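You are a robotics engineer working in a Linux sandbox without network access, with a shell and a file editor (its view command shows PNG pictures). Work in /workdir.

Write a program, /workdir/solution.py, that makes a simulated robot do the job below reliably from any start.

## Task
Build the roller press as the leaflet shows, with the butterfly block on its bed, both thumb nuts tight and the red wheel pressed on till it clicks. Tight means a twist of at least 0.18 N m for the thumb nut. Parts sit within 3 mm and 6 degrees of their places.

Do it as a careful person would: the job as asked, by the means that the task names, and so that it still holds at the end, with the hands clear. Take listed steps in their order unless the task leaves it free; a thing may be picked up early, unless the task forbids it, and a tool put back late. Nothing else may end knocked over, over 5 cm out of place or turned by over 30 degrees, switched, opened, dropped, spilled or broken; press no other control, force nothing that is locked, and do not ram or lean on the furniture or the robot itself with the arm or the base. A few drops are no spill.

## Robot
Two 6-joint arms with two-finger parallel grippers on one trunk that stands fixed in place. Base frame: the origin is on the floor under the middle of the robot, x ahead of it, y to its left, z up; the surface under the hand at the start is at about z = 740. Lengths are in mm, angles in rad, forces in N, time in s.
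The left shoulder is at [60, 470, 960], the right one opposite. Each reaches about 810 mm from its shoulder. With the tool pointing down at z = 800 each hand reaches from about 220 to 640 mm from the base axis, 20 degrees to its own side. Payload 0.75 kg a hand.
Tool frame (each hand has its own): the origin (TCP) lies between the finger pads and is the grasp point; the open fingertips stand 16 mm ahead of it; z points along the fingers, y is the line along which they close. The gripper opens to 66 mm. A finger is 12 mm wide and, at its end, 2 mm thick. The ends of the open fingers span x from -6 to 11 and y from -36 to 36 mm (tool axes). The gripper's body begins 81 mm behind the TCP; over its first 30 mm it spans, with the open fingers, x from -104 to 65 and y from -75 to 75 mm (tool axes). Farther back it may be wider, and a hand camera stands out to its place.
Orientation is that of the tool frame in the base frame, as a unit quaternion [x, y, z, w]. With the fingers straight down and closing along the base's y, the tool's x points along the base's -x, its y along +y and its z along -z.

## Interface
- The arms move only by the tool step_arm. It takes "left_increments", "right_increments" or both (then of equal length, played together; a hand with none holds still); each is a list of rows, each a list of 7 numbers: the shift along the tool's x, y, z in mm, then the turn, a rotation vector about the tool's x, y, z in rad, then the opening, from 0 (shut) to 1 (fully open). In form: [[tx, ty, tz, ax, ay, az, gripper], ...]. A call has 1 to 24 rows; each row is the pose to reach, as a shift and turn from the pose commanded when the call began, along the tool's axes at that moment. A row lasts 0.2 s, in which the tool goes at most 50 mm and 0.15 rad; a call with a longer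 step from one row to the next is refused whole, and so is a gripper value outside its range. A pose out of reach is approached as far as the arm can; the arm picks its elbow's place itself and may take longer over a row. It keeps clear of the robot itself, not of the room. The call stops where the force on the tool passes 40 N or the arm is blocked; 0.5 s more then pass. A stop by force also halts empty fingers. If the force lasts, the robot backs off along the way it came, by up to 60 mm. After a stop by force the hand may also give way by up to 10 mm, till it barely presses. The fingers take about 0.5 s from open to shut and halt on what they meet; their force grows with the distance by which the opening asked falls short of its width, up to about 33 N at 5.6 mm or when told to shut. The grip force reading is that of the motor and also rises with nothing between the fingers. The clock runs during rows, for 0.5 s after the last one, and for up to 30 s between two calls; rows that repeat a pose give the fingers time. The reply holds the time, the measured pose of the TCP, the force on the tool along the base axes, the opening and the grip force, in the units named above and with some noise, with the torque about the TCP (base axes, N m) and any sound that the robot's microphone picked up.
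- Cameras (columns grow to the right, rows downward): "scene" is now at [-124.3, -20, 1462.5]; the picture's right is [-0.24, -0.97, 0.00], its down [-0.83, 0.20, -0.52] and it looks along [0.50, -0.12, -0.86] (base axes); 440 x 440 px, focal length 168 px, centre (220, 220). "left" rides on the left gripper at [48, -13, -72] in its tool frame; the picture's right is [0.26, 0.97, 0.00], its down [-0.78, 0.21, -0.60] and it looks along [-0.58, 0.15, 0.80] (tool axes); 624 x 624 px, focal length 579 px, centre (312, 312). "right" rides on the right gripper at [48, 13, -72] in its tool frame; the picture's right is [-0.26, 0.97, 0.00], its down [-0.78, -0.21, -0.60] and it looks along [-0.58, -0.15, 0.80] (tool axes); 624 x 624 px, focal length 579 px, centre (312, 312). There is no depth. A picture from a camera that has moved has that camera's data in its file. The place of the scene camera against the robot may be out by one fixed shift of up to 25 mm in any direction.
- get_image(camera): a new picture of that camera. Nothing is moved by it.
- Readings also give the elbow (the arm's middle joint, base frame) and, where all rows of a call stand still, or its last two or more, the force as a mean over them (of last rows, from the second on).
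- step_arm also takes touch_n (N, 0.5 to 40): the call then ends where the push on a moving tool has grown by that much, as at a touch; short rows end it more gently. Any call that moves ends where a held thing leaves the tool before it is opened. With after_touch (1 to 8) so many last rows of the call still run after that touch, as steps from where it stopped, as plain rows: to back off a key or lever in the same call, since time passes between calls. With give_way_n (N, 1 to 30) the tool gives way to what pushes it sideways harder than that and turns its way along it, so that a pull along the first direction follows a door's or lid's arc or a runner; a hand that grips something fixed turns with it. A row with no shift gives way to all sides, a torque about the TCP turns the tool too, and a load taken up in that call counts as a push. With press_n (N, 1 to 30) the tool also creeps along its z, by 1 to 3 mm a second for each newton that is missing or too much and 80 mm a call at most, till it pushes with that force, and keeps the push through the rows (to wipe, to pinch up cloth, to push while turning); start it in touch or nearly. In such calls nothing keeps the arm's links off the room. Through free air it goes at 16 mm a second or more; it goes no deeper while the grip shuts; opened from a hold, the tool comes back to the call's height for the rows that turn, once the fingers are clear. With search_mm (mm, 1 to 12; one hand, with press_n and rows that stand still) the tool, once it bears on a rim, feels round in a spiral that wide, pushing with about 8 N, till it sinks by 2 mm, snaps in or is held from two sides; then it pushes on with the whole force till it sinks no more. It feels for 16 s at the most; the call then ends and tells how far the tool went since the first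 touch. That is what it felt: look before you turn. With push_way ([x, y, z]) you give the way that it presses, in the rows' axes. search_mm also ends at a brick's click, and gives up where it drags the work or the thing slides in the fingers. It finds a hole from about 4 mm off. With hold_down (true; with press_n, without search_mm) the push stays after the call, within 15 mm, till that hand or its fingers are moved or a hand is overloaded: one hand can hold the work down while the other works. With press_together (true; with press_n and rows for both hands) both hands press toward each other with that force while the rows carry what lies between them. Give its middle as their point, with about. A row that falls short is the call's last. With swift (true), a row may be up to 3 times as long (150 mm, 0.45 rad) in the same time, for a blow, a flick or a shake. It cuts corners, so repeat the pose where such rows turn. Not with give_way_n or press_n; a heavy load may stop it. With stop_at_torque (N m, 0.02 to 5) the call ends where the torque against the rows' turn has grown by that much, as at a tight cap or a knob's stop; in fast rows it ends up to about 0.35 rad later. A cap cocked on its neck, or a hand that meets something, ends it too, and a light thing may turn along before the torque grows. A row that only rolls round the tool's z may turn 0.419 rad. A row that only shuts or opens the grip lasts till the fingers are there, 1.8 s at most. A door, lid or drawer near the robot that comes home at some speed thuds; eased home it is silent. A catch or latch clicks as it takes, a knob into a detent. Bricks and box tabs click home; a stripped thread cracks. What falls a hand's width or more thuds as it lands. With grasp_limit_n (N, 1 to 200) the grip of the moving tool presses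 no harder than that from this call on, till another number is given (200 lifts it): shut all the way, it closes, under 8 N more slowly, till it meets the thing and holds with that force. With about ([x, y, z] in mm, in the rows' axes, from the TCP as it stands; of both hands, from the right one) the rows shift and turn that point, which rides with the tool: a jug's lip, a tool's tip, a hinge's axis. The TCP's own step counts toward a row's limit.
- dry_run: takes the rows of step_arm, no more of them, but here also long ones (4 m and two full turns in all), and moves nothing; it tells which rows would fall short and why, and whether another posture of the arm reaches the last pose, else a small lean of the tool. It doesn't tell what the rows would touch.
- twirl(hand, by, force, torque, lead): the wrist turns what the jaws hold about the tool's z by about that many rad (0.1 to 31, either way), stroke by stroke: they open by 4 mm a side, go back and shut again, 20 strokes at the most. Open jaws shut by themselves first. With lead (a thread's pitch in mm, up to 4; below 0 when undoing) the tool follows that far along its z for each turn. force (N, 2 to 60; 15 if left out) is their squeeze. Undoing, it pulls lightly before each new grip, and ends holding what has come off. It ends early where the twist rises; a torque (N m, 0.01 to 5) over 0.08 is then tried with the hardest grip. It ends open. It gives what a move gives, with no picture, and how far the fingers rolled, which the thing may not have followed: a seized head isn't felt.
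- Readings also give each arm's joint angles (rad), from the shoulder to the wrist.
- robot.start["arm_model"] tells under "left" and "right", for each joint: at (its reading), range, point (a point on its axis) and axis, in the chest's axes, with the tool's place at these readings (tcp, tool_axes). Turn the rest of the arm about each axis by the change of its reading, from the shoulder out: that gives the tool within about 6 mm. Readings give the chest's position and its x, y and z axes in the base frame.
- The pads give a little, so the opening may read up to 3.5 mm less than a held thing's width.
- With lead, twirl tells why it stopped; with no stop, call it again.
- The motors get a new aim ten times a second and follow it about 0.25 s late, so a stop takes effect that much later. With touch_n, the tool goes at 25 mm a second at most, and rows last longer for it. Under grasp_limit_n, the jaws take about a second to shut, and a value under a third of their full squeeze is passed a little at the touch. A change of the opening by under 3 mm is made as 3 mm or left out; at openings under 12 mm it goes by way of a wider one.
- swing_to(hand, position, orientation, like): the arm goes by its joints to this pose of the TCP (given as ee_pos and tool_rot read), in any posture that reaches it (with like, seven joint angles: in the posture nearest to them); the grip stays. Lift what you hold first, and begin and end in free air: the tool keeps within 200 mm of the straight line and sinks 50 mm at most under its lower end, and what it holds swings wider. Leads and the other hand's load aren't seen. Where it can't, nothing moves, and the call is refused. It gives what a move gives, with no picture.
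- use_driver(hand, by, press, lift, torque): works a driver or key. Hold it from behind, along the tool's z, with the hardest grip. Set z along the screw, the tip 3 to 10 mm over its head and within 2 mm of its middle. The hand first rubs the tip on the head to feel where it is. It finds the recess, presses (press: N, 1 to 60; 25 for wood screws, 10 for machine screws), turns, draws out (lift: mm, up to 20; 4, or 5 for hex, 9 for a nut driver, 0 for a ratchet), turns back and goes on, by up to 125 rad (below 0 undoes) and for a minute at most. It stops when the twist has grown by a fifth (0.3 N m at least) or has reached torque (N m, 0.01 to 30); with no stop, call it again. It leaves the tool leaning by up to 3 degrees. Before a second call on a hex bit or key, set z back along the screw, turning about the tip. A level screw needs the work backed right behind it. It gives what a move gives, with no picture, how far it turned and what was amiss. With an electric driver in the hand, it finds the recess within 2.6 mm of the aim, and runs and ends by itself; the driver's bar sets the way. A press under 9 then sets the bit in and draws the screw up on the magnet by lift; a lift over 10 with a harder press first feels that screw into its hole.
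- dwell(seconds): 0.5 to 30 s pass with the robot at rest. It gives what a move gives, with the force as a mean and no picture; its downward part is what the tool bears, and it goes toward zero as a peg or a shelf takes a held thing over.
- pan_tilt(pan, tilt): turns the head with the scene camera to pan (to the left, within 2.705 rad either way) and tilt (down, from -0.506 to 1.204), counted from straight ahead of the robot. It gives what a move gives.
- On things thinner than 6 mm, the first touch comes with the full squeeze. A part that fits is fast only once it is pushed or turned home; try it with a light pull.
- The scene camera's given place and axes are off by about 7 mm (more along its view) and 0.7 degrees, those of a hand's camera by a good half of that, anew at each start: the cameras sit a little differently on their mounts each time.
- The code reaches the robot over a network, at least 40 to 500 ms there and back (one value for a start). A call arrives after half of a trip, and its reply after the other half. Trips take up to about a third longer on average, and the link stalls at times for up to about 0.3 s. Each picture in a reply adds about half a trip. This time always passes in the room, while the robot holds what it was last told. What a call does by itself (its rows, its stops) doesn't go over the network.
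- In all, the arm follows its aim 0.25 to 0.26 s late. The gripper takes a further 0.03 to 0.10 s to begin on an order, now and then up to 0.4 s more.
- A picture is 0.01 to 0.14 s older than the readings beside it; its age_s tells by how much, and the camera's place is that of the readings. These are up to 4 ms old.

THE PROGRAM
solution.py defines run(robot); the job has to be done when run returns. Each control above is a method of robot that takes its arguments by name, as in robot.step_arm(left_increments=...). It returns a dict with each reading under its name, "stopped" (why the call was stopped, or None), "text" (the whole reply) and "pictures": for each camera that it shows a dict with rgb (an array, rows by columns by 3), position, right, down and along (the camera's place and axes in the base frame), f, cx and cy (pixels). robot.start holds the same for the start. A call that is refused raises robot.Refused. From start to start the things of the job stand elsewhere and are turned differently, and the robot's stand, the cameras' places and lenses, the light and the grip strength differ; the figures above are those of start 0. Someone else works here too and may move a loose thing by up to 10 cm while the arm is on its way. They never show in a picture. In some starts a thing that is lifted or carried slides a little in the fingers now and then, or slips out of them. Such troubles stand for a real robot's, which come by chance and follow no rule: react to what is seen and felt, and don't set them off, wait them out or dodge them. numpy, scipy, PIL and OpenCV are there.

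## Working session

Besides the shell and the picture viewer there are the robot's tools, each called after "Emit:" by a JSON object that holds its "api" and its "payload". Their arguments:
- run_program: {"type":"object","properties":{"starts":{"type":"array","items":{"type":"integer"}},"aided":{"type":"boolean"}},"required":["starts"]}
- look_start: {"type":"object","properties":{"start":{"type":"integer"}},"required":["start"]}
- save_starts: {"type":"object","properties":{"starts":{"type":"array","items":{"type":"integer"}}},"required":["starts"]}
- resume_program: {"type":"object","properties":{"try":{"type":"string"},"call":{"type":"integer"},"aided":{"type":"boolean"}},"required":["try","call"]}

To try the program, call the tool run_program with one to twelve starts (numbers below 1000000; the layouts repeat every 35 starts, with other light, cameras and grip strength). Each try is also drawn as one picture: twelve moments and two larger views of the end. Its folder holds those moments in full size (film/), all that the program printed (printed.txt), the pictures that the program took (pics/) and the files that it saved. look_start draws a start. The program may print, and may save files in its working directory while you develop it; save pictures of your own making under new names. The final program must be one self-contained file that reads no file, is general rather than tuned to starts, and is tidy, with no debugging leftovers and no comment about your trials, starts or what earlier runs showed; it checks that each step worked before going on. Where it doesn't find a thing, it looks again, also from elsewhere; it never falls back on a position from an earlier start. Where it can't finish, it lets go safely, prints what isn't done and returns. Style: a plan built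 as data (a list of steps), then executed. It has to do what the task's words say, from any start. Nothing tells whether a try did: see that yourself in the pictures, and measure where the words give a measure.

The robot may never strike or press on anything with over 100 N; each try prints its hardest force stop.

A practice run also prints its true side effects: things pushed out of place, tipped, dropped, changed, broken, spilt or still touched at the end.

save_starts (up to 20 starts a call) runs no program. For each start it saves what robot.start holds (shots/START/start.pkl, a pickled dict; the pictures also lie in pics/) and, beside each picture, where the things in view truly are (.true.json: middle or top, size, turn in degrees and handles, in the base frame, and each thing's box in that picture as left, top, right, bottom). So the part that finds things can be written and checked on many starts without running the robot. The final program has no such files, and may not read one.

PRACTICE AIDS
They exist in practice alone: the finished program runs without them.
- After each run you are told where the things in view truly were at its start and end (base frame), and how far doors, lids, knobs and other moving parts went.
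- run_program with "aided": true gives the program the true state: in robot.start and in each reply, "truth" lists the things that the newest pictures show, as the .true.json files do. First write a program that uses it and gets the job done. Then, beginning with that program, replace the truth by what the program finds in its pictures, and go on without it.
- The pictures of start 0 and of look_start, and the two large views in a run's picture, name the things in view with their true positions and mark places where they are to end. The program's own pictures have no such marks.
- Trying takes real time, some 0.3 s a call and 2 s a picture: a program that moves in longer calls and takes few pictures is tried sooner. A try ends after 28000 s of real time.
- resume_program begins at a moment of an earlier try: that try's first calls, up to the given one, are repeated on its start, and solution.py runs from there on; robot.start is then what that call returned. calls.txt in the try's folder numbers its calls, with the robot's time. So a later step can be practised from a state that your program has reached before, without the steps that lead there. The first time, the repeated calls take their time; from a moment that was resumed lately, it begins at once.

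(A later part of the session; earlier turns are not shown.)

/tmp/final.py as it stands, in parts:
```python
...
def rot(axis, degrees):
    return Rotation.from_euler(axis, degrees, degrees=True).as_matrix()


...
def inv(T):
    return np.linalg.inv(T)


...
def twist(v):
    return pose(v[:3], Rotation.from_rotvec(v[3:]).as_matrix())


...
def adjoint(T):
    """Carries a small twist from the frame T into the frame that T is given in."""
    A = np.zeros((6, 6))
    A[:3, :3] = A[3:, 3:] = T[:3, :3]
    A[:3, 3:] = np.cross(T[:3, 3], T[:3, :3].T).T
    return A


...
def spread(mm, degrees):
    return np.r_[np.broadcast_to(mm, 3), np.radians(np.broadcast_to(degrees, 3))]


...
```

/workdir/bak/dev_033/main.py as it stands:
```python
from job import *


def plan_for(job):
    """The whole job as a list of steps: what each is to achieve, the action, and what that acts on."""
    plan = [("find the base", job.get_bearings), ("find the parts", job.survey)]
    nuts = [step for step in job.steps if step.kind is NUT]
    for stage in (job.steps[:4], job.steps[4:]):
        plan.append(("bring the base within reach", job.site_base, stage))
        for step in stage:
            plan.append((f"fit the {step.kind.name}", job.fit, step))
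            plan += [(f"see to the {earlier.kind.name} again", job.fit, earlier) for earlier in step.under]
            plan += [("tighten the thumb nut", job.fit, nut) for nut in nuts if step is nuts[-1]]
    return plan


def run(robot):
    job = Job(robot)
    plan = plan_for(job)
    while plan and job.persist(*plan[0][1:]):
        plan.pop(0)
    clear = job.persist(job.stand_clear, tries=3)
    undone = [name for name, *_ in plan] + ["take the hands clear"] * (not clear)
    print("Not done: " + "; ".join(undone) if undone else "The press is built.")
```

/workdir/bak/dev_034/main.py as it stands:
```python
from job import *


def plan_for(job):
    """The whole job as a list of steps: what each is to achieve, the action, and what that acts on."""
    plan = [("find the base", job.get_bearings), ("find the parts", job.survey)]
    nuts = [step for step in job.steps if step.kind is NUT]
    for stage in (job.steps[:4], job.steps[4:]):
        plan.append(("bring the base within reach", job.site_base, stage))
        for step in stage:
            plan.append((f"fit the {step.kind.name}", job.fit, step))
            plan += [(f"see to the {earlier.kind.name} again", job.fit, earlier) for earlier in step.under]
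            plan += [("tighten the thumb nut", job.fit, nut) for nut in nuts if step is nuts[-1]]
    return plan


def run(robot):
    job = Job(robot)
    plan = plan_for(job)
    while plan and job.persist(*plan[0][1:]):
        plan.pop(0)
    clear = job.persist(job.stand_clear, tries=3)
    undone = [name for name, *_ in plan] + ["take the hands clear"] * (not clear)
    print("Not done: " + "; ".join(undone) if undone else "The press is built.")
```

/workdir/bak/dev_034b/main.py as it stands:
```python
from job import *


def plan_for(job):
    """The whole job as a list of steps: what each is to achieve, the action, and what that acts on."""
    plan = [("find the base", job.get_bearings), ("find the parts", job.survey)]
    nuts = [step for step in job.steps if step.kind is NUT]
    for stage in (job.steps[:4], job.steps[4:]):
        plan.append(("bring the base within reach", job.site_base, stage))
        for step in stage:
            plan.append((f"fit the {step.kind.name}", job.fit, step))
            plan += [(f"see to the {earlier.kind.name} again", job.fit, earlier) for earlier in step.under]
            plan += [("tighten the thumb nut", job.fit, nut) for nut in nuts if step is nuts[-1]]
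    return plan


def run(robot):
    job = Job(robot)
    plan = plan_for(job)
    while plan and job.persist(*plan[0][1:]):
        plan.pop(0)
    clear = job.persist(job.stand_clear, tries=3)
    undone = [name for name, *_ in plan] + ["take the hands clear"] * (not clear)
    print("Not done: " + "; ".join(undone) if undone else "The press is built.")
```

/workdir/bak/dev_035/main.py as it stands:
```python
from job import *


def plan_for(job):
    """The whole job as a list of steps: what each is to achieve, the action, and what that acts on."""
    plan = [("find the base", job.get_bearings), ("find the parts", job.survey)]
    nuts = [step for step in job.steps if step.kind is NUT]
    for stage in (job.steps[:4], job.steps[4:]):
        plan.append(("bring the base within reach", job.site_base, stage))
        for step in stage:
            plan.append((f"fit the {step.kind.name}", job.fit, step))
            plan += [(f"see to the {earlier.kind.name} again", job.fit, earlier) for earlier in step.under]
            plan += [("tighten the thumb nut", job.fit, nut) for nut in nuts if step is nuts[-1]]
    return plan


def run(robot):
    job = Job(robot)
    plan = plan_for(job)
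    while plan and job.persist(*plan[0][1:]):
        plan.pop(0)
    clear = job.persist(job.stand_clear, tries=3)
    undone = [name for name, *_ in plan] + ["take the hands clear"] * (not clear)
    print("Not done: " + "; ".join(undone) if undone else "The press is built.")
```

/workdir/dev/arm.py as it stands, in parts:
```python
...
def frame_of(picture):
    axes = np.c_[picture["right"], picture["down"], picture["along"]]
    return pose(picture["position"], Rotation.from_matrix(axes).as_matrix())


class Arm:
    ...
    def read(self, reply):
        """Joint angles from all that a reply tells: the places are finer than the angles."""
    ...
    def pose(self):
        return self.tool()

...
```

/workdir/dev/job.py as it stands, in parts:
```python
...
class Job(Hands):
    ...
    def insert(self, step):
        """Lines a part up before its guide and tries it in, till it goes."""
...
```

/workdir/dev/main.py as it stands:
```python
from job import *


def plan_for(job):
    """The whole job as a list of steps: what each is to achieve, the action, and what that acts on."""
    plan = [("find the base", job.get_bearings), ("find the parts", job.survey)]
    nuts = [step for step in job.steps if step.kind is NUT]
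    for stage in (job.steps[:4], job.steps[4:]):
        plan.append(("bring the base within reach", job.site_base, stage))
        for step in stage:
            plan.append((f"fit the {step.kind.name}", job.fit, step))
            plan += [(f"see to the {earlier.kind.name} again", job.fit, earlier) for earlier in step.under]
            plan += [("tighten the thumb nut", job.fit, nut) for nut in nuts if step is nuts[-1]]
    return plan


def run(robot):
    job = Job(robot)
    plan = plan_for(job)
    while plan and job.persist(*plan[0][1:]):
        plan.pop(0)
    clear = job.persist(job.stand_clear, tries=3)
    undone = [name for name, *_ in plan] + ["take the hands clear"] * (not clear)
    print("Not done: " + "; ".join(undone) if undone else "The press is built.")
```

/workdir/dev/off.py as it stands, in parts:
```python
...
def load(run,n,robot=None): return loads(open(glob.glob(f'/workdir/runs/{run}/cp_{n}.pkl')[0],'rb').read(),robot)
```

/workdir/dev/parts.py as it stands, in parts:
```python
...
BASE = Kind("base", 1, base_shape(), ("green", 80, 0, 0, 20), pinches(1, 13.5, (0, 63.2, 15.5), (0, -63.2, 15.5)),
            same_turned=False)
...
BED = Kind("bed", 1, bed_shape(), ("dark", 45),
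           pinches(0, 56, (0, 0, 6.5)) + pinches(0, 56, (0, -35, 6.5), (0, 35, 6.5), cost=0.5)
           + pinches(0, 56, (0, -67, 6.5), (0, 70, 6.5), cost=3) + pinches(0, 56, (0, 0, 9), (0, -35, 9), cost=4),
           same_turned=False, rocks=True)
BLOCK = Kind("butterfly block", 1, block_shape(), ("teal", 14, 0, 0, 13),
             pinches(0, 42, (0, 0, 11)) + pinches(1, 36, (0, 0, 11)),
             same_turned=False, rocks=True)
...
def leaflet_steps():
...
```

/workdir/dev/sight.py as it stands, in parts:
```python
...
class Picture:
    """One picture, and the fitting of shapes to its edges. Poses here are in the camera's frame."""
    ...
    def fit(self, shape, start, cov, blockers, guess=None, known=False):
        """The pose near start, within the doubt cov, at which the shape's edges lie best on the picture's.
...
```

```bash
cat > /tmp/chk2.py <<'EOF'
import numpy as np,glob,json,sys
from PIL import Image,ImageDraw
T='''222 327 -41 103|ch 338 -87 800|be 317 5 786|re 376 -29 781|ch 317 5 800|pr 317 5 835|re 279 -51 781|dr 324 -24 790|to 328 -41 828|bd 327 -40 811|bl 381 -28 820|br 327 -41 855|nu 297 22 867|nu 358 -104 867|wh 307 49 790
223 348 -27 89|ch 349 20 800|be 349 20 786|pr 349 20 835|re 398 -27 781|ch 347 -74 800|re 298 -26 781|dr 348 -10 790|to 348 -27 828|bd 348 -26 811|bl 404 -26 820|br 348 -27 855|nu 363 -95 867|nu 333 41 867|wh 350 65 790
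224 317 -69 88|ch 319 -22 800|be 319 -22 786|re 367 -71 781|ch 316 -116 800|pr 319 -22 835|re 267 -67 781|dr 318 -52 790|to 317 -70 828|bd 318 -68 811|bl 375 -70 820|br 318 -68 855|nu 330 -137 867|nu 304 0 867|wh 321 23 790
225 322 -45 -89|ch 321 2 800|re 272 -46 781|ch 322 -92 800|be 321 2 786|dr 321 -63 790|to 322 -46 828|bd 323 -46 811|bl 268 -47 820|br 321 -45 855|nu 338 -113 867|nu 305 23 867|wh 323 -137 790
226 337 -65 88|ch 338 -18 800|be 338 -19 786|pr 338 -18 835|re 387 -66 781|ch 336 -112 800|re 287 -63 781|dr 337 -48 790|to 336 -65 828|bd 337 -64 811|bl 393 -65 820|br 337 -65 855|nu 323 4 867|nu 351 -133 867|wh 340 27 790
227 334 -18 98|ch 341 -64 800|be 328 29 786|re 384 -10 781|ch 328 29 800|pr 328 29 835|re 285 -24 781|dr 333 0 790|to 335 -18 828|bd 334 -17 811|bl 389 -9 820|br 335 -17 855|nu 309 48 867|nu 359 -83 867|wh 323 74 790
228 330 -38 -72|ch 316 7 800|be 316 6 786|re 283 -53 781|ch 344 -83 800|dr 335 -55 790|bd 330 -39 811|bl 276 -56 820|br 330 -39 855|nu 366 -98 867|nu 295 22 867|wh 357 -126 790
229 307 -26 -96|ch 312 21 800|be 302 -73 786|pr 302 -73 835|re 257 -21 781|ch 303 -73 800|be 312 21 786|pr 313 21 835|dr 305 -43 790|to 308 -27 828|bd 309 -27 811|bl 254 -21 820|br 307 -26 855|nu 299 43 867|nu 316 -95 867|wh 297 -117 790
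230 299 -110 -71|ch 284 -65 800|be 283 -65 786|pr 284 -66 835|re 252 -127 781|ch 315 -154 800|re 347 -94 781|dr 304 -126 790|to 300 -112 828|bd 300 -111 811|bl 247 -129 820|br 299 -111 855|nu 262 -51 867|nu 337 -169 867|wh 328 -197 790
231 323 -30 92|ch 325 -77 800|be 322 17 786|pr 322 18 835|re 374 -28 781|ch 322 17 800|re 274 -31 781|dr 323 -12 790|to 324 -30 828|bd 324 -30 811|bl 380 -28 820|br 324 -30 855|nu 305 38 867|nu 342 -97 867|wh 322 63 790
232 329 -40 -77|ch 319 6 800|pr 319 5 835|re 281 -51 781|ch 340 -86 800|be 319 6 786|re 378 -30 781|dr 333 -57 790|to 330 -42 828|bd 330 -41 811|bl 275 -53 820|br 329 -41 855|nu 299 22 867|nu 360 -103 867|wh 350 -130 790
233 351 -33 -73|ch 336 12 800|pr 336 11 835|re 304 -48 781|ch 365 -78 800|be 336 11 786|re 399 -19 781|dr 355 -50 790|to 351 -34 828|bd 352 -34 811|bl 299 -50 820|br 350 -33 855|nu 315 27 867|nu 386 -93 867|wh 378 -122 790'''
N=dict(ch=[(47,0,800),(-47,0,800)],be=[(47,0,786),(-47,0,786)],pr=[(47,0,835),(-47,0,835)],re=[(0,50,781),(0,-50,781)],dr=[(18.15,0,790)],to=[(0,0,828)],bd=[(0,0,811)],bl=[(0,-56.4,820)],br=[(0,0,855)],nu=[(68,16,867),(-68,-16,867)],wh=[(93,0,790)])
def rows(T):
    for line in T.split('\n'):
        h,*P=line.split('|');s,x,y,a=map(int,h.split());yield s,x,y,a,[(p.split()[0],*map(int,p.split()[1:])) for p in P]
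def local(x,y,a,P):
    c,n=np.cos(np.radians(a)),np.sin(np.radians(a));E=[]
    for k,px,py,pz in P:
        l=np.array([c*(px-x)+n*(py-y),-n*(px-x)+c*(py-y),pz]);E.append((k,min((l-q for q in N[k]),key=np.linalg.norm)))
    return E
def report(s,x,y,a,P):
    # the base's pose refined by the parts that are held fast in it (rounding averages out)
    from scipy.optimize import least_squares
    fast=[p for p in P if p[0] in('ch','re','nu','be','pr','br')]
    f=least_squares(lambda v:np.r_[np.ravel([e for _,e in local(*v,fast)]),v-(x,y,a)],(x,y,a)).x
    E=sorted(local(*f,P),key=lambda e:-np.linalg.norm(e[1]));raw=max(np.linalg.norm(e) for _,e in local(x,y,a,P))
    print(s,f'raw max {raw:.1f} | refined',[(k,e[:2].round(1).tolist()) for k,e in E[:3]],'bed',dict(E)['bd'][:2].round(1),'block',dict(E)['bl'][:2].round(1))
def sheet(run,R,out):
    sh=Image.new('RGB',(6*260,-(-len(R)//3)*260))
    for n,(s,x,y,a,P) in enumerate(R):
        fs=sorted(glob.glob(f'/workdir/runs/{run}_start{s}/pics/*.png'),key=lambda f:int(f.split('/')[-1].split('_')[0]))
        for j,cam in enumerate(('left','right')):
            f=[f for f in fs if f.endswith(cam+'.png')][-1];d={k:np.array(v) for k,v in json.load(open(f[:-3]+'json')).items()};im=Image.open(f).convert('RGB')
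            v=np.array([x,y,810])-d['position'];z=v@d['along'];u=312+579*np.array([v@d['right'],v@d['down']])/z;r=min(579*115/z,312);u=u.clip(r,624-r)
            im=im.crop((*(u-r).astype(int),*(u+r).astype(int))).resize((260,260),Image.LANCZOS).rotate(180).point(lambda p:255*(p/255)**.75)
            ImageDraw.Draw(im).text((4,4),f'{s} {cam}',fill='yellow');k=2*n+j;sh.paste(im,(k%6*260,k//6*260))
    sh.save(out)
if __name__=='__main__':
    R=list(rows(T))
    for r in R: report(*r)
    sheet('036',R,'/tmp/end0.png')
EOF
python3 /tmp/chk2.py
```

```text
222 raw max 1.4 | refined [('bl', [0.6, 1.3]), ('dr', [-1.1, -0.4]), ('wh', [-0.9, 0.1])] bed [0.8 0.2] block [0.6 1.3]
223 raw max 2.0 | refined [('bl', [1.8, 0.5]), ('dr', [-1.3, 0.3]), ('wh', [-1.1, -0.5])] bed [0.9 0.1] block [1.8 0.5]
224 raw max 1.9 | refined [('bl', [1.0, -1.4]), ('dr', [-1.3, -0.1]), ('to', [-1.2, 0.2])] bed [ 0.8 -0.7] block [ 1.  -1.4]
225 raw max 2.6 | refined [('bl', [1.4, 2.8]), ('bd', [1.0, 1.4]), ('wh', [-1.0, 0.4])] bed [1.  1.4] block [1.4 2.8]
226 raw max 2.0 | refined [('bl', [1.5, 0.4]), ('dr', [-1.3, 0.4]), ('wh', [-1.1, -0.5])] bed [ 0.9 -0. ] block [1.5 0.4]
227 raw max 1.9 | refined [('wh', [-0.9, -1.2]), ('bl', [0.9, 1.1]), ('dr', [-0.7, -1.0])] bed [0.5 0.3] block [0.9 1.1]
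228 raw max 1.8 | refined [('wh', [-1.2, -0.8]), ('bl', [0.7, -0.7]), ('dr', [-0.7, -0.5])] bed [ 0.7 -0.4] block [ 0.7 -0.7]
229 raw max 3.2 | refined [('bl', [0.6, 2.9]), ('bd', [0.8, 1.8]), ('wh', [-1.5, -0.6])] bed [0.8 1.8] block [0.6 2.9]
230 raw max 2.2 | refined [('wh', [-1.5, -1.5]), ('to', [2.0, 0.0]), ('dr', [-1.6, -0.8])] bed [1.1 0.4] block [0.7 0.8]
231 raw max 2.2 | refined [('wh', [-0.3, -1.5]), ('pr', [0.7, -0.0]), ('re', [0.4, -0.4])] bed [-0.3 -0.4] block [-0.2 -0. ]
232 raw max 2.2 | refined [('to', [1.7, 0.3]), ('dr', [-1.1, -0.1]), ('wh', [-1.0, 0.4])] bed [0.8 0.5] block [0.4 0.6]
233 raw max 2.0 | refined [('bl', [0.5, 2.1]), ('bd', [1.1, 1.1]), ('dr', [-0.9, -0.9])] bed [1.1 1.1] block [0.5 2.1]
```

View /tmp/end0.png

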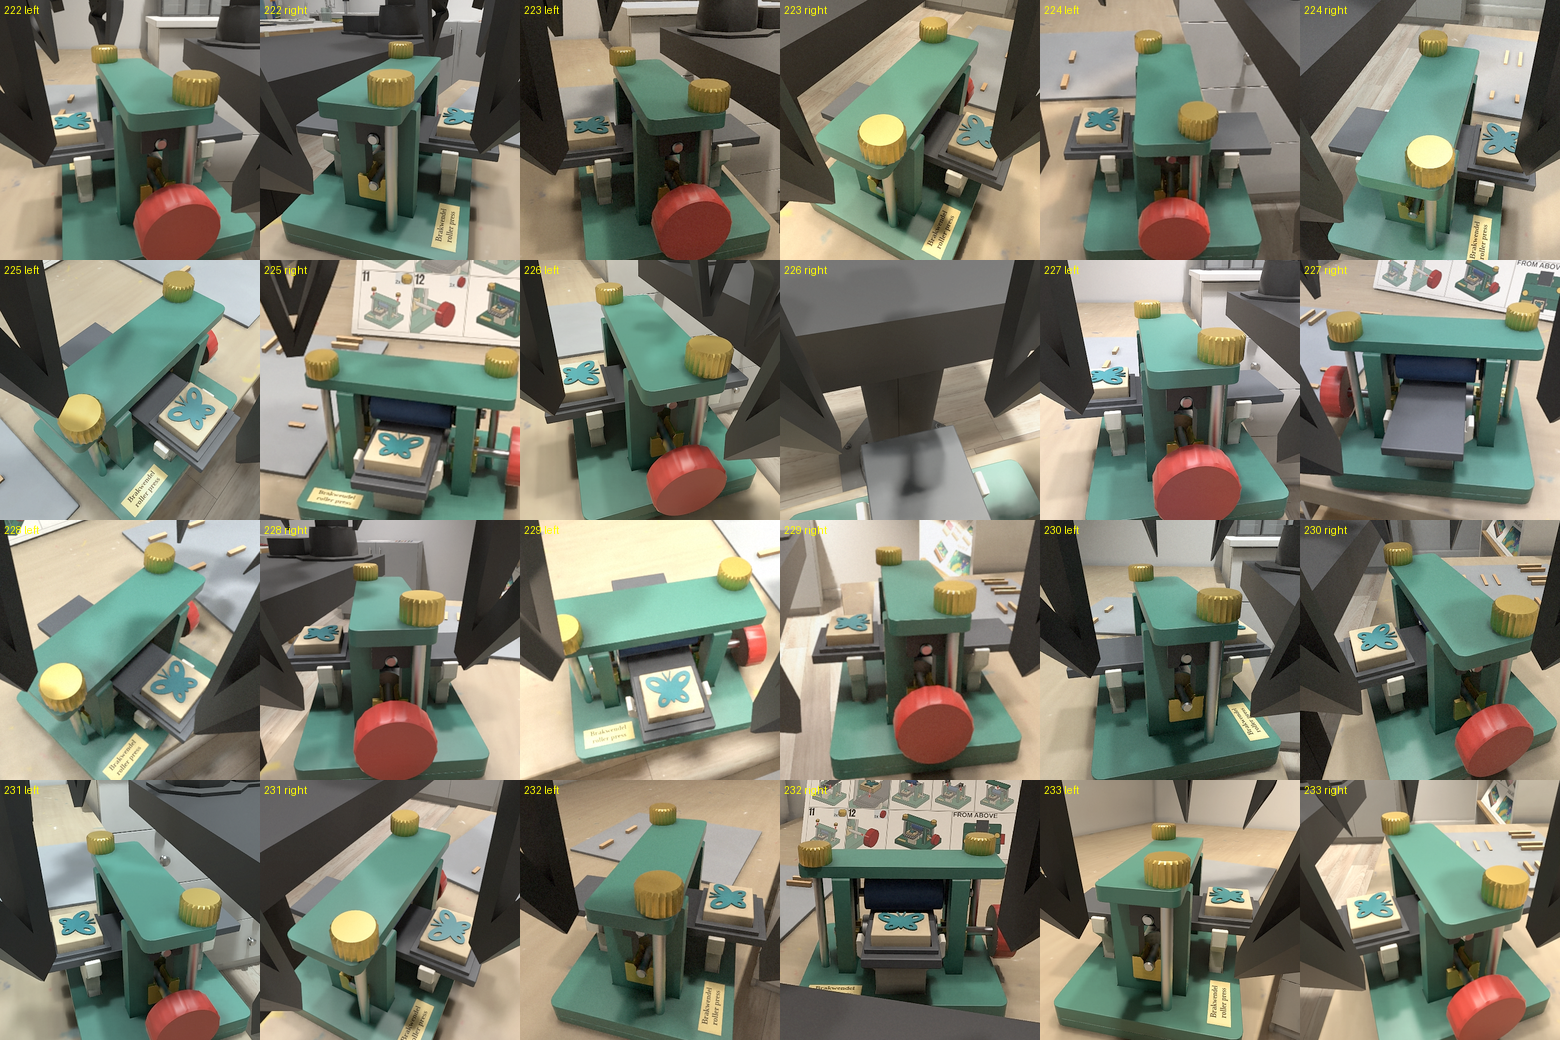

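```bash
cd /workdir; ls start0 start0/pics | head -20; python3 - <<'EOF'
import json,glob
for f in glob.glob('/workdir/shots/0/pics/*scene*.true.json')+glob.glob('/workdir/shots/0/*scene*.true.json'):
    d=json.load(open(f));d=d if isinstance(d,list) else d.get('things',d)
    for t in d:
        if any(k in t['name'] for k in('bed','butterfly','place')) and 'rest' not in t['name']: print(t)
EOF
cd runs; for d in 033_start* 034_start*; do echo "$d $(grep -a 'DONE bed off\|DONE butterfly' $d/log.txt | awk '{if($4=="bed") printf " [%s %s]",$6,$7; else printf " B(%s %s)",$7,$8}') regrips $(grep -ac 'take .* bed lean' $d/log.txt)"; done
```

```text
start0:
pics

start0/pics:
000_left.json
000_left.png
000_right.json
000_right.png
000_scene.json
000_scene.png
{'name': 'press bed', 'centre': [579.0, -260.0, 756.0], 'size': [56.0, 170.0, 12.0], 'yaw': 67.0, 'tilt': 10, 'foot_top_z': [740.0, 772.0], 'box': [225, 160, 238, 183]}
{'name': 'butterfly printing block', 'centre': [605.0, -573.0, 747.0], 'size': [42.0, 36.0, 14.0], 'yaw': 88.0, 'tilt': 0, 'foot_top_z': [740.0, 754.0], 'box': [275, 158, 284, 164]}
033_start101  [-1.1 1.0] B(-0.8 0.7) [0.4 -0.8] [0.4 -0.8] [-0.3 -0.9] regrips 1
033_start102  [1.2 -0.3] B(0.4 0.1) [0.4 -0.8] [0.1 -0.9] [-0.1 -2.2] regrips 2
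033_start113  [-0.1 -2.0] B(0.1 -0.0) [0.1 -0.2] [0.2 -0.1] regrips 2
033_start89  [0.8 -1.0] B(-0.0 0.8) [0.4 -0.8] [0.6 -1.0] [0.5 -1.8] regrips 1
033_start91  [-0.0 0.8] B(0.3 0.1) [0.6 -0.9] [0.7 -0.8] [0.2 -1.2] regrips 1
033_start92  [0.5 -0.5] B(0.0 -0.4) [-0.1 -1.0] [0.1 -1.1] [0.9 -1.2] regrips 1
033_start93  [0.1 -0.2] B(0.3 0.8) [-0.3 -0.2] [-0.0 -0.3] [-0.8 -1.1] regrips 1
033_start94  [-0.7 0.6] B(0.4 -0.1) [0.6 -0.3] [0.6 -0.3] [1.6 0.9] regrips 2
033_start95  [-0.5 1.0] B(0.0 0.2) [0.5 0.7] [0.0 0.5] [0.3 0.8] regrips 1
033_start97  [0.8 -0.7] B(0.5 0.2) [-1.0 0.2] [-0.3 0.3] [-0.6 -2.3] regrips 2
033_start98  [-0.2 -0.1] B(0.1 0.5) [-0.4 1.0] [-0.4 0.6] [-0.0 -0.1] regrips 1
033_start99  [-0.3 -0.0] B(0.6 0.1) [0.8 -1.0] [0.6 -1.2] [0.7 -0.9] regrips 1
034_start100  [0.2 -0.3] B(-0.3 0.1) [0.9 -0.5] [-0.2 -1.7] [-0.4 -1.5] regrips 1
034_start105  [0.3 2.1] B(-0.4 0.6) [-0.5 2.1] [-0.3 1.1] [0.6 0.5] regrips 2
034_start107  [0.2 0.1] B(-0.2 -0.0) [-0.0 -0.5] [-0.0 -0.6] [0.8 -0.6] regrips 1
034_start110  [-0.1 0.4] B(0.4 0.5) [0.3 -0.1] [0.5 0.4] [1.0 -0.4] regrips 1
034_start112  [0.6 -0.6] B(0.1 0.3) [0.1 -1.1] [-0.1 -0.8] [1.2 -1.0] regrips 1
034_start117  [0.7 0.3] B(0.5 -0.1) [0.9 -0.8] [0.6 -0.8] [0.8 -1.4] regrips 1
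034_start124  [0.9 -0.3] B(-0.4 0.6) [0.1 -0.2] [0.1 -0.3] [1.1 -0.4] regrips 1
034_start126  [0.0 0.8] B(0.6 -0.0) [0.9 0.2] [1.4 -0.6] [0.1 0.5] regrips 1
034_start137  [0.9 0.1] B(0.6 -0.2) [0.9 -0.8] [1.0 -0.9] [1.2 -0.8] regrips 1
034_start148  [-0.6 0.2] B(-0.0 0.2) [-1.0 -0.0] [-0.7 0.3] regrips 2
034_start90  [-0.4 0.4] B(-0.9 1.9) [-0.7 0.7] [-0.7 0.3] [0.4 -0.9] regrips 1
034_start96  [-0.1 -0.1] B(-0.5 0.9) [0.5 -1.7] [0.3 -1.8] [-0.4 -0.9] regrips 2
```

```bash
cd /workdir/dev && cat > /tmp/t.py <<'EOF'
import sys,re;sys.path.insert(0,'/tmp')
from main import *
import chk2,glob,json
from PIL import Image
from scipy.optimize import least_squares
ns={};exec(open('/tmp/chk.py').read().split('N=dict')[0],ns)
R=[('035',s,*b,P) for s,(b,P) in ns['D'].items()]+[('036',*r) for r in chk2.rows(chk2.T)]
steps=leaflet_steps();out=[]
class Eye: q=None
for run,s,x,y,a,P in R:
    fast=[p for p in P if p[0] in('ch','re','nu','be','pr','br')]
    f=least_squares(lambda v:np.r_[np.ravel([e for _,e in chk2.local(*v,fast)]),v-(x,y,a)],(x,y,a)).x
    E=dict(chk2.local(*f,P));B=pose((f[0],f[1],742),rot('z',f[2]));row=[]
    fs=sorted(glob.glob(f'/workdir/runs/{run}_start{s}/pics/*.png'),key=lambda f:int(f.split('/')[-1].split('_')[0]))
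    for cam in('left','right'):
        fn=[f for f in fs if f.endswith(cam+'.png')][-1];d=json.load(open(fn[:-3]+'json'));d['rgb']=np.array(Image.open(fn).convert('RGB'))
        pic=Picture(d,Eye,[]);T0=inv(frame_of(d))@B
        bl=lambda T,but=None:[(st.kind.shape,T@st.place,.15) for st in steps if st.kind is not but]
        A=adjoint(inv(T0));cov=A@np.diag(spread(7,2)**2)@A.T
        best=None;rng=np.random.default_rng(0)
        for k in range(10):
            g=twist(rng.normal(size=6)*spread(4,2.5)*(k>0))@T0
            ft=pic.fit(BASE.shape,g,cov,bl(g),known=True)
            if ft and(best is None or ft.edges>best.edges): best=ft
            if best and best.edges>.6: break
        if not best or best.edges<.45: continue
        T=pic.fit(BASE.shape,best.T,np.diag(spread(1,.5)**2),bl(best.T),known=True).T
        fb=pic.fit(BED.shape,T@steps[7].place,np.diag(spread((.8,3,.3),(.3,.3,1))**2),bl(T,BED)+[(BASE.shape,T,.15)],known=True)
        fk=pic.fit(BLOCK.shape,T@steps[8].place,np.diag(spread((1.2,3,.3),(.3,.3,2))**2),bl(T,BLOCK)+[(BASE.shape,T,.15)],known=True)
        if fb and fb.edges>.4: row.append(((inv(T)@fb.T)[1,3],(inv(T)@fk.T)[1,3]+56.4 if fk and fk.edges>.5 else np.nan))
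    if row:
        m=np.nanmean(row,0);out.append((E['bd'][1],m[0],E['bl'][1],m[1],E['bl'][0]));print(s,'bed true/est',E['bd'][1].round(1),np.round(row,1)[:,0],'block',E['bl'][1].round(1),np.round(row,1)[:,1])
o=np.array(out);print(np.nanmean(o,0).round(2),np.nanstd(o,0).round(2),np.nanstd(o[:,0]-o[:,1]),np.nanstd(o[:,2]-o[:,3]))
EOF
python3 - < /tmp/t.py 2>&1 | grep -v Warn
```

```text
210 bed true/est 0.1 [1.3 0.1] block 0.4 [0.9 0.5]
211 bed true/est -2.3 [-1.6 -1.8] block -1.9 [-2.1  nan]
212 bed true/est -0.0 [ 0.1 -1.1] block 1.3 [nan nan]
213 bed true/est -0.2 [-1.4] block 0.3 [nan]
214 bed true/est 0.5 [-0.4  0.7] block 1.6 [-0.3  0.5]
215 bed true/est 0.8 [1.7 2.1] block 1.7 [2.5 3.5]
216 bed true/est -0.8 [-0.4 -0.6] block -0.4 [-0.2 -0.7]
217 bed true/est 0.8 [1.3] block 1.8 [1.9]
218 bed true/est -0.4 [-0.6 -0.8] block -0.1 [-0.6 -0.5]
219 bed true/est 0.8 [ 0.2 -1.5] block 0.6 [ 0. nan]
220 bed true/est 0.3 [-0.2 -0.2] block -0.4 [0.1 nan]
221 bed true/est -1.3 [-1.3] block -1.2 [-0.9]
222 bed true/est 0.2 [0.4] block 1.3 [0.8]
223 bed true/est 0.1 [-0.2 -0.3] block 0.5 [-0.3 -0.8]
224 bed true/est -0.7 [-1.3 -1.4] block -1.4 [-1.5 -1.3]
225 bed true/est 1.4 [ 1.2 -0.4] block 2.8 [1.4 nan]
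226 bed true/est -0.0 [ 0.  -1.4] block 0.4 [0.3 nan]
227 bed true/est 0.3 [ 0.4 -1. ] block 1.1 [0.1 nan]
228 bed true/est -0.4 [-0.9] block -0.7 [-0.9]
229 bed true/est 1.8 [2.4 2.2] block 2.9 [2.7 2.3]
230 bed true/est 0.4 [-0.3  0.4] block 0.8 [-0.9  0.5]
231 bed true/est -0.4 [ 1.  -0.5] block -0.0 [ 0.3 -0.2]
232 bed true/est 0.5 [0.5] block 0.6 [0.7]
233 bed true/est 1.1 [1.2 1.2] block 2.1 [1.7 1.5]
[ 0.11 -0.05  0.6   0.29  0.54] [0.85 1.   1.21 1.21 0.65] 0.6172174974685121 0.6355862797244299
```

```bash
cd /workdir/dev && cat > /tmp/t.py <<'EOF'
import sys;sys.path.insert(0,'/tmp')
import chk2,numpy as np
from scipy.optimize import least_squares
ns={};exec(open('/tmp/chk.py').read().split('N=dict')[0],ns)
R=[('035',s,*b,P) for s,(b,P) in ns['D'].items()]+[('036',*r) for r in chk2.rows(chk2.T)]
A={}
for run,s,x,y,a,P in R:
    fast=[p for p in P if p[0] in('ch','re','nu','be','pr','br')]
    f=least_squares(lambda v:np.r_[np.ravel([e for _,e in chk2.local(*v,fast)]),v-(x,y,a)],(x,y,a)).x
    for k,e in chk2.local(*f,P): A.setdefault(k,[]).append(e)
for k in('to','dr','wh','bd','bl'): print(k,np.sort(np.array(A[k])[:,0]).round(1).tolist())
EOF
python3 - < /tmp/t.py; cd ../runs; for d in 033_start* 034_start*; do echo -n "$(grep -a 'DONE top roller off' $d/log.txt | awk '{printf "%s ",$7}')| "; done; echo; grep -n -i 'roller' ../dev/dims.py | head -5
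```

```text
to [-1.4, -1.2, -0.9, -0.8, -0.7, -0.4, -0.3, -0.1, -0.1, -0.0, 0.5, 0.6, 0.8, 0.8, 0.9, 0.9, 1.6, 1.7, 1.9, 2.0, 2.2, 2.5]
dr [-1.6, -1.5, -1.3, -1.3, -1.3, -1.2, -1.1, -1.1, -1.1, -1.1, -1.1, -1.0, -1.0, -0.9, -0.8, -0.8, -0.7, -0.7, -0.7, -0.6, -0.5, -0.5, -0.4, -0.2]
wh [-1.9, -1.5, -1.5, -1.4, -1.3, -1.2, -1.1, -1.1, -1.1, -1.0, -1.0, -0.9, -0.9, -0.9, -0.9, -0.8, -0.5, -0.5, -0.4, -0.4, -0.3, -0.3, -0.3, -0.1]
bd [-0.4, -0.3, -0.0, 0.1, 0.1, 0.2, 0.5, 0.5, 0.6, 0.6, 0.7, 0.7, 0.8, 0.8, 0.8, 0.8, 0.8, 0.8, 0.9, 0.9, 1.0, 1.0, 1.1, 1.1]
bl [-1.5, -0.2, -0.2, -0.2, 0.2, 0.3, 0.4, 0.4, 0.5, 0.5, 0.5, 0.5, 0.6, 0.6, 0.7, 0.7, 0.7, 0.7, 0.9, 1.0, 1.3, 1.4, 1.5, 1.8]
0.2 -0.7 -0.5 | 0.2 -0.8 -0.9 | 1.3 1.4 1.3 | -0.1 0.6 1.3 | -1.0 -0.5 -0.4 | -0.4 0.6 0.5 | -1.1 -0.3 0.8 | -0.2 -0.8 -0.9 | -1.9 -1.9 -1.5 | 0.4 -0.3 -0.3 | 0.1 -0.2 -0.1 | 0.4 -0.6 0.5 | 0.8 1.1 1.1 | -0.1 -1.0 1.2 | -0.7 -1.9 -1.9 | -0.8 -1.0 -0.7 | -0.4 0.0 -0.2 | 1.0 0.2 0.1 | 1.9 -0.4 0.6 | 0.2 0.8 0.7 | 0.6 -0.4 -0.4 | -0.1 1.1 1.3 | 0.1 -0.5 -0.3 | -0.9 -0.7 -0.9 | 
49:def roller(paint):
54:jobs=[('bed',bed,{}),('butterfly block',blk,{}),('bed rest',rest,{}),('thumb nut',nut,{}),('wheel',wheel,{}),('bridge',bridge,{}),('cheek',cheek,{}),('bearing',slider('gold',False),dict(height=20)),('pressure block',slider('black',True),dict(height=26)),('top roller',roller('blue'),dict(reach=60)),('drive roller',roller('steel'),dict(reach=96))]
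```

```bash
cd /workdir; cmp solution.py bak/solution_035.py && echo same; wc solution.py; grep -n "def sits" -A40 solution.py | head -90; cat /tmp/chk2.py
```

```text
same
  2756  16953 138128 solution.py
2434:    def sits(self, step):
2435-        """Whether a part was last seen in its place. Each miss makes the next check a little more lenient."""
2436-        along, across, turn = self.offset(step)
2437-        error, grace = max(abs(along), across, turn / max(1.8, 50 / step.kind.shape.radius)), min(step.misses / 5, 1)
2438-        right = error < 2.2 + 0.7 * grace and step.seen > 0.45 - 0.1 * grace
2439-        step.misses += not right
2440-        return right
2441-
2442-    def fetch(self, step):
2443-        """Brings a part to the start of its way in, by way of a spot on the table if one grip will not do."""
2444-        self.recount()
2445-        if step.thing not in self.world.things:
2446-            self.find(step.kind)
2447-            step.thing = None
2448-        for _ in range(4):
2449-            place = place_berth(step, self.frame(step), room_in(self.world, step.thing))
2450-            if np.min(place.costs(self.body.arms)) == np.inf:
2451-                if not any(map(self.held, self.body.arms)):
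2452-                    self.site_base([step])
2453-                raise Trouble(f"no room to put the {step.kind.name} in")
2454-            carry = self.plan_carry([step.thing] if step.thing else self.loose(step.kind), place)
2455-            step.thing = carry.thing
2456-            self.carry(carry)
2457-            if carry.place.T is place.T:
2458-                return
2459-            self.set_down(carry)
2460-        raise Trouble(f"the {step.kind.name} does not get any nearer")
2461-
2462-    def plan_carry(self, things, place):
2463-        """The next carry on the way to a place. Loose things that seem to offer no grip will be looked for anew."""
2464-        held = things[0].carrier is not None
2465-        carry = next_carry(self.world, things, place) or held and lay_down(self.world, things[0])
2466-        if not carry:
2467-            for thing in things * (not held):
2468-                self.world.forget(thing)
2469-            raise Trouble(f"no way to grip the {place.kind.name}")
2470-        return carry
2471-
2472-    def grip_for(self, step, arms, extras=((),), only=None):
2473-        """The best arm, berth and option to grip a part in the press, clear of the first extra solids that allow it."""
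2474-        thing = step.thing
import numpy as np,glob,json,sys
from PIL import Image,ImageDraw
T='''222 327 -41 103|ch 338 -87 800|be 317 5 786|re 376 -29 781|ch 317 5 800|pr 317 5 835|re 279 -51 781|dr 324 -24 790|to 328 -41 828|bd 327 -40 811|bl 381 -28 820|br 327 -41 855|nu 297 22 867|nu 358 -104 867|wh 307 49 790
223 348 -27 89|ch 349 20 800|be 349 20 786|pr 349 20 835|re 398 -27 781|ch 347 -74 800|re 298 -26 781|dr 348 -10 790|to 348 -27 828|bd 348 -26 811|bl 404 -26 820|br 348 -27 855|nu 363 -95 867|nu 333 41 867|wh 350 65 790
224 317 -69 88|ch 319 -22 800|be 319 -22 786|re 367 -71 781|ch 316 -116 800|pr 319 -22 835|re 267 -67 781|dr 318 -52 790|to 317 -70 828|bd 318 -68 811|bl 375 -70 820|br 318 -68 855|nu 330 -137 867|nu 304 0 867|wh 321 23 790
225 322 -45 -89|ch 321 2 800|re 272 -46 781|ch 322 -92 800|be 321 2 786|dr 321 -63 790|to 322 -46 828|bd 323 -46 811|bl 268 -47 820|br 321 -45 855|nu 338 -113 867|nu 305 23 867|wh 323 -137 790
226 337 -65 88|ch 338 -18 800|be 338 -19 786|pr 338 -18 835|re 387 -66 781|ch 336 -112 800|re 287 -63 781|dr 337 -48 790|to 336 -65 828|bd 337 -64 811|bl 393 -65 820|br 337 -65 855|nu 323 4 867|nu 351 -133 867|wh 340 27 790
227 334 -18 98|ch 341 -64 800|be 328 29 786|re 384 -10 781|ch 328 29 800|pr 328 29 835|re 285 -24 781|dr 333 0 790|to 335 -18 828|bd 334 -17 811|bl 389 -9 820|br 335 -17 855|nu 309 48 867|nu 359 -83 867|wh 323 74 790
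228 330 -38 -72|ch 316 7 800|be 316 6 786|re 283 -53 781|ch 344 -83 800|dr 335 -55 790|bd 330 -39 811|bl 276 -56 820|br 330 -39 855|nu 366 -98 867|nu 295 22 867|wh 357 -126 790
229 307 -26 -96|ch 312 21 800|be 302 -73 786|pr 302 -73 835|re 257 -21 781|ch 303 -73 800|be 312 21 786|pr 313 21 835|dr 305 -43 790|to 308 -27 828|bd 309 -27 811|bl 254 -21 820|br 307 -26 855|nu 299 43 867|nu 316 -95 867|wh 297 -117 790
230 299 -110 -71|ch 284 -65 800|be 283 -65 786|pr 284 -66 835|re 252 -127 781|ch 315 -154 800|re 347 -94 781|dr 304 -126 790|to 300 -112 828|bd 300 -111 811|bl 247 -129 820|br 299 -111 855|nu 262 -51 867|nu 337 -169 867|wh 328 -197 790
231 323 -30 92|ch 325 -77 800|be 322 17 786|pr 322 18 835|re 374 -28 781|ch 322 17 800|re 274 -31 781|dr 323 -12 790|to 324 -30 828|bd 324 -30 811|bl 380 -28 820|br 324 -30 855|nu 305 38 867|nu 342 -97 867|wh 322 63 790
232 329 -40 -77|ch 319 6 800|pr 319 5 835|re 281 -51 781|ch 340 -86 800|be 319 6 786|re 378 -30 781|dr 333 -57 790|to 330 -42 828|bd 330 -41 811|bl 275 -53 820|br 329 -41 855|nu 299 22 867|nu 360 -103 867|wh 350 -130 790
233 351 -33 -73|ch 336 12 800|pr 336 11 835|re 304 -48 781|ch 365 -78 800|be 336 11 786|re 399 -19 781|dr 355 -50 790|to 351 -34 828|bd 352 -34 811|bl 299 -50 820|br 350 -33 855|nu 315 27 867|nu 386 -93 867|wh 378 -122 790'''
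N=dict(ch=[(47,0,800),(-47,0,800)],be=[(47,0,786),(-47,0,786)],pr=[(47,0,835),(-47,0,835)],re=[(0,50,781),(0,-50,781)],dr=[(18.15,0,790)],to=[(0,0,828)],bd=[(0,0,811)],bl=[(0,-56.4,820)],br=[(0,0,855)],nu=[(68,16,867),(-68,-16,867)],wh=[(93,0,790)])
def rows(T):
    for line in T.split('\n'):
        h,*P=line.split('|');s,x,y,a=map(int,h.split());yield s,x,y,a,[(p.split()[0],*map(int,p.split()[1:])) for p in P]
def local(x,y,a,P):
    c,n=np.cos(np.radians(a)),np.sin(np.radians(a));E=[]
    for k,px,py,pz in P:
        l=np.array([c*(px-x)+n*(py-y),-n*(px-x)+c*(py-y),pz]);E.append((k,min((l-q for q in N[k]),key=np.linalg.norm)))
    return E
def report(s,x,y,a,P):
    # the base's pose refined by the parts that are held fast in it (rounding averages out)
    from scipy.optimize import least_squares
    fast=[p for p in P if p[0] in('ch','re','nu','be','pr','br')]
    f=least_squares(lambda v:np.r_[np.ravel([e for _,e in local(*v,fast)]),v-(x,y,a)],(x,y,a)).x
    E=sorted(local(*f,P),key=lambda e:-np.linalg.norm(e[1]));raw=max(np.linalg.norm(e) for _,e in local(x,y,a,P))
    print(s,f'raw max {raw:.1f} | refined',[(k,e[:2].round(1).tolist()) for k,e in E[:3]],'bed',dict(E)['bd'][:2].round(1),'block',dict(E)['bl'][:2].round(1))
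def sheet(run,R,out):
    sh=Image.new('RGB',(6*260,-(-len(R)//3)*260))
    for n,(s,x,y,a,P) in enumerate(R):
        fs=sorted(glob.glob(f'/workdir/runs/{run}_start{s}/pics/*.png'),key=lambda f:int(f.split('/')[-1].split('_')[0]))
        for j,cam in enumerate(('left','right')):
            f=[f for f in fs if f.endswith(cam+'.png')][-1];d={k:np.array(v) for k,v in json.load(open(f[:-3]+'json')).items()};im=Image.open(f).convert('RGB')
            v=np.array([x,y,810])-d['position'];z=v@d['along'];u=312+579*np.array([v@d['right'],v@d['down']])/z;r=min(579*115/z,312);u=u.clip(r,624-r)
            im=im.crop((*(u-r).astype(int),*(u+r).astype(int))).resize((260,260),Image.LANCZOS).rotate(180).point(lambda p:255*(p/255)**.75)
            ImageDraw.Draw(im).text((4,4),f'{s} {cam}',fill='yellow');k=2*n+j;sh.paste(im,(k%6*260,k//6*260))
    sh.save(out)
if __name__=='__main__':
    R=list(rows(T))
    for r in R: report(*r)
    sheet('036',R,'/tmp/end0.png')
```

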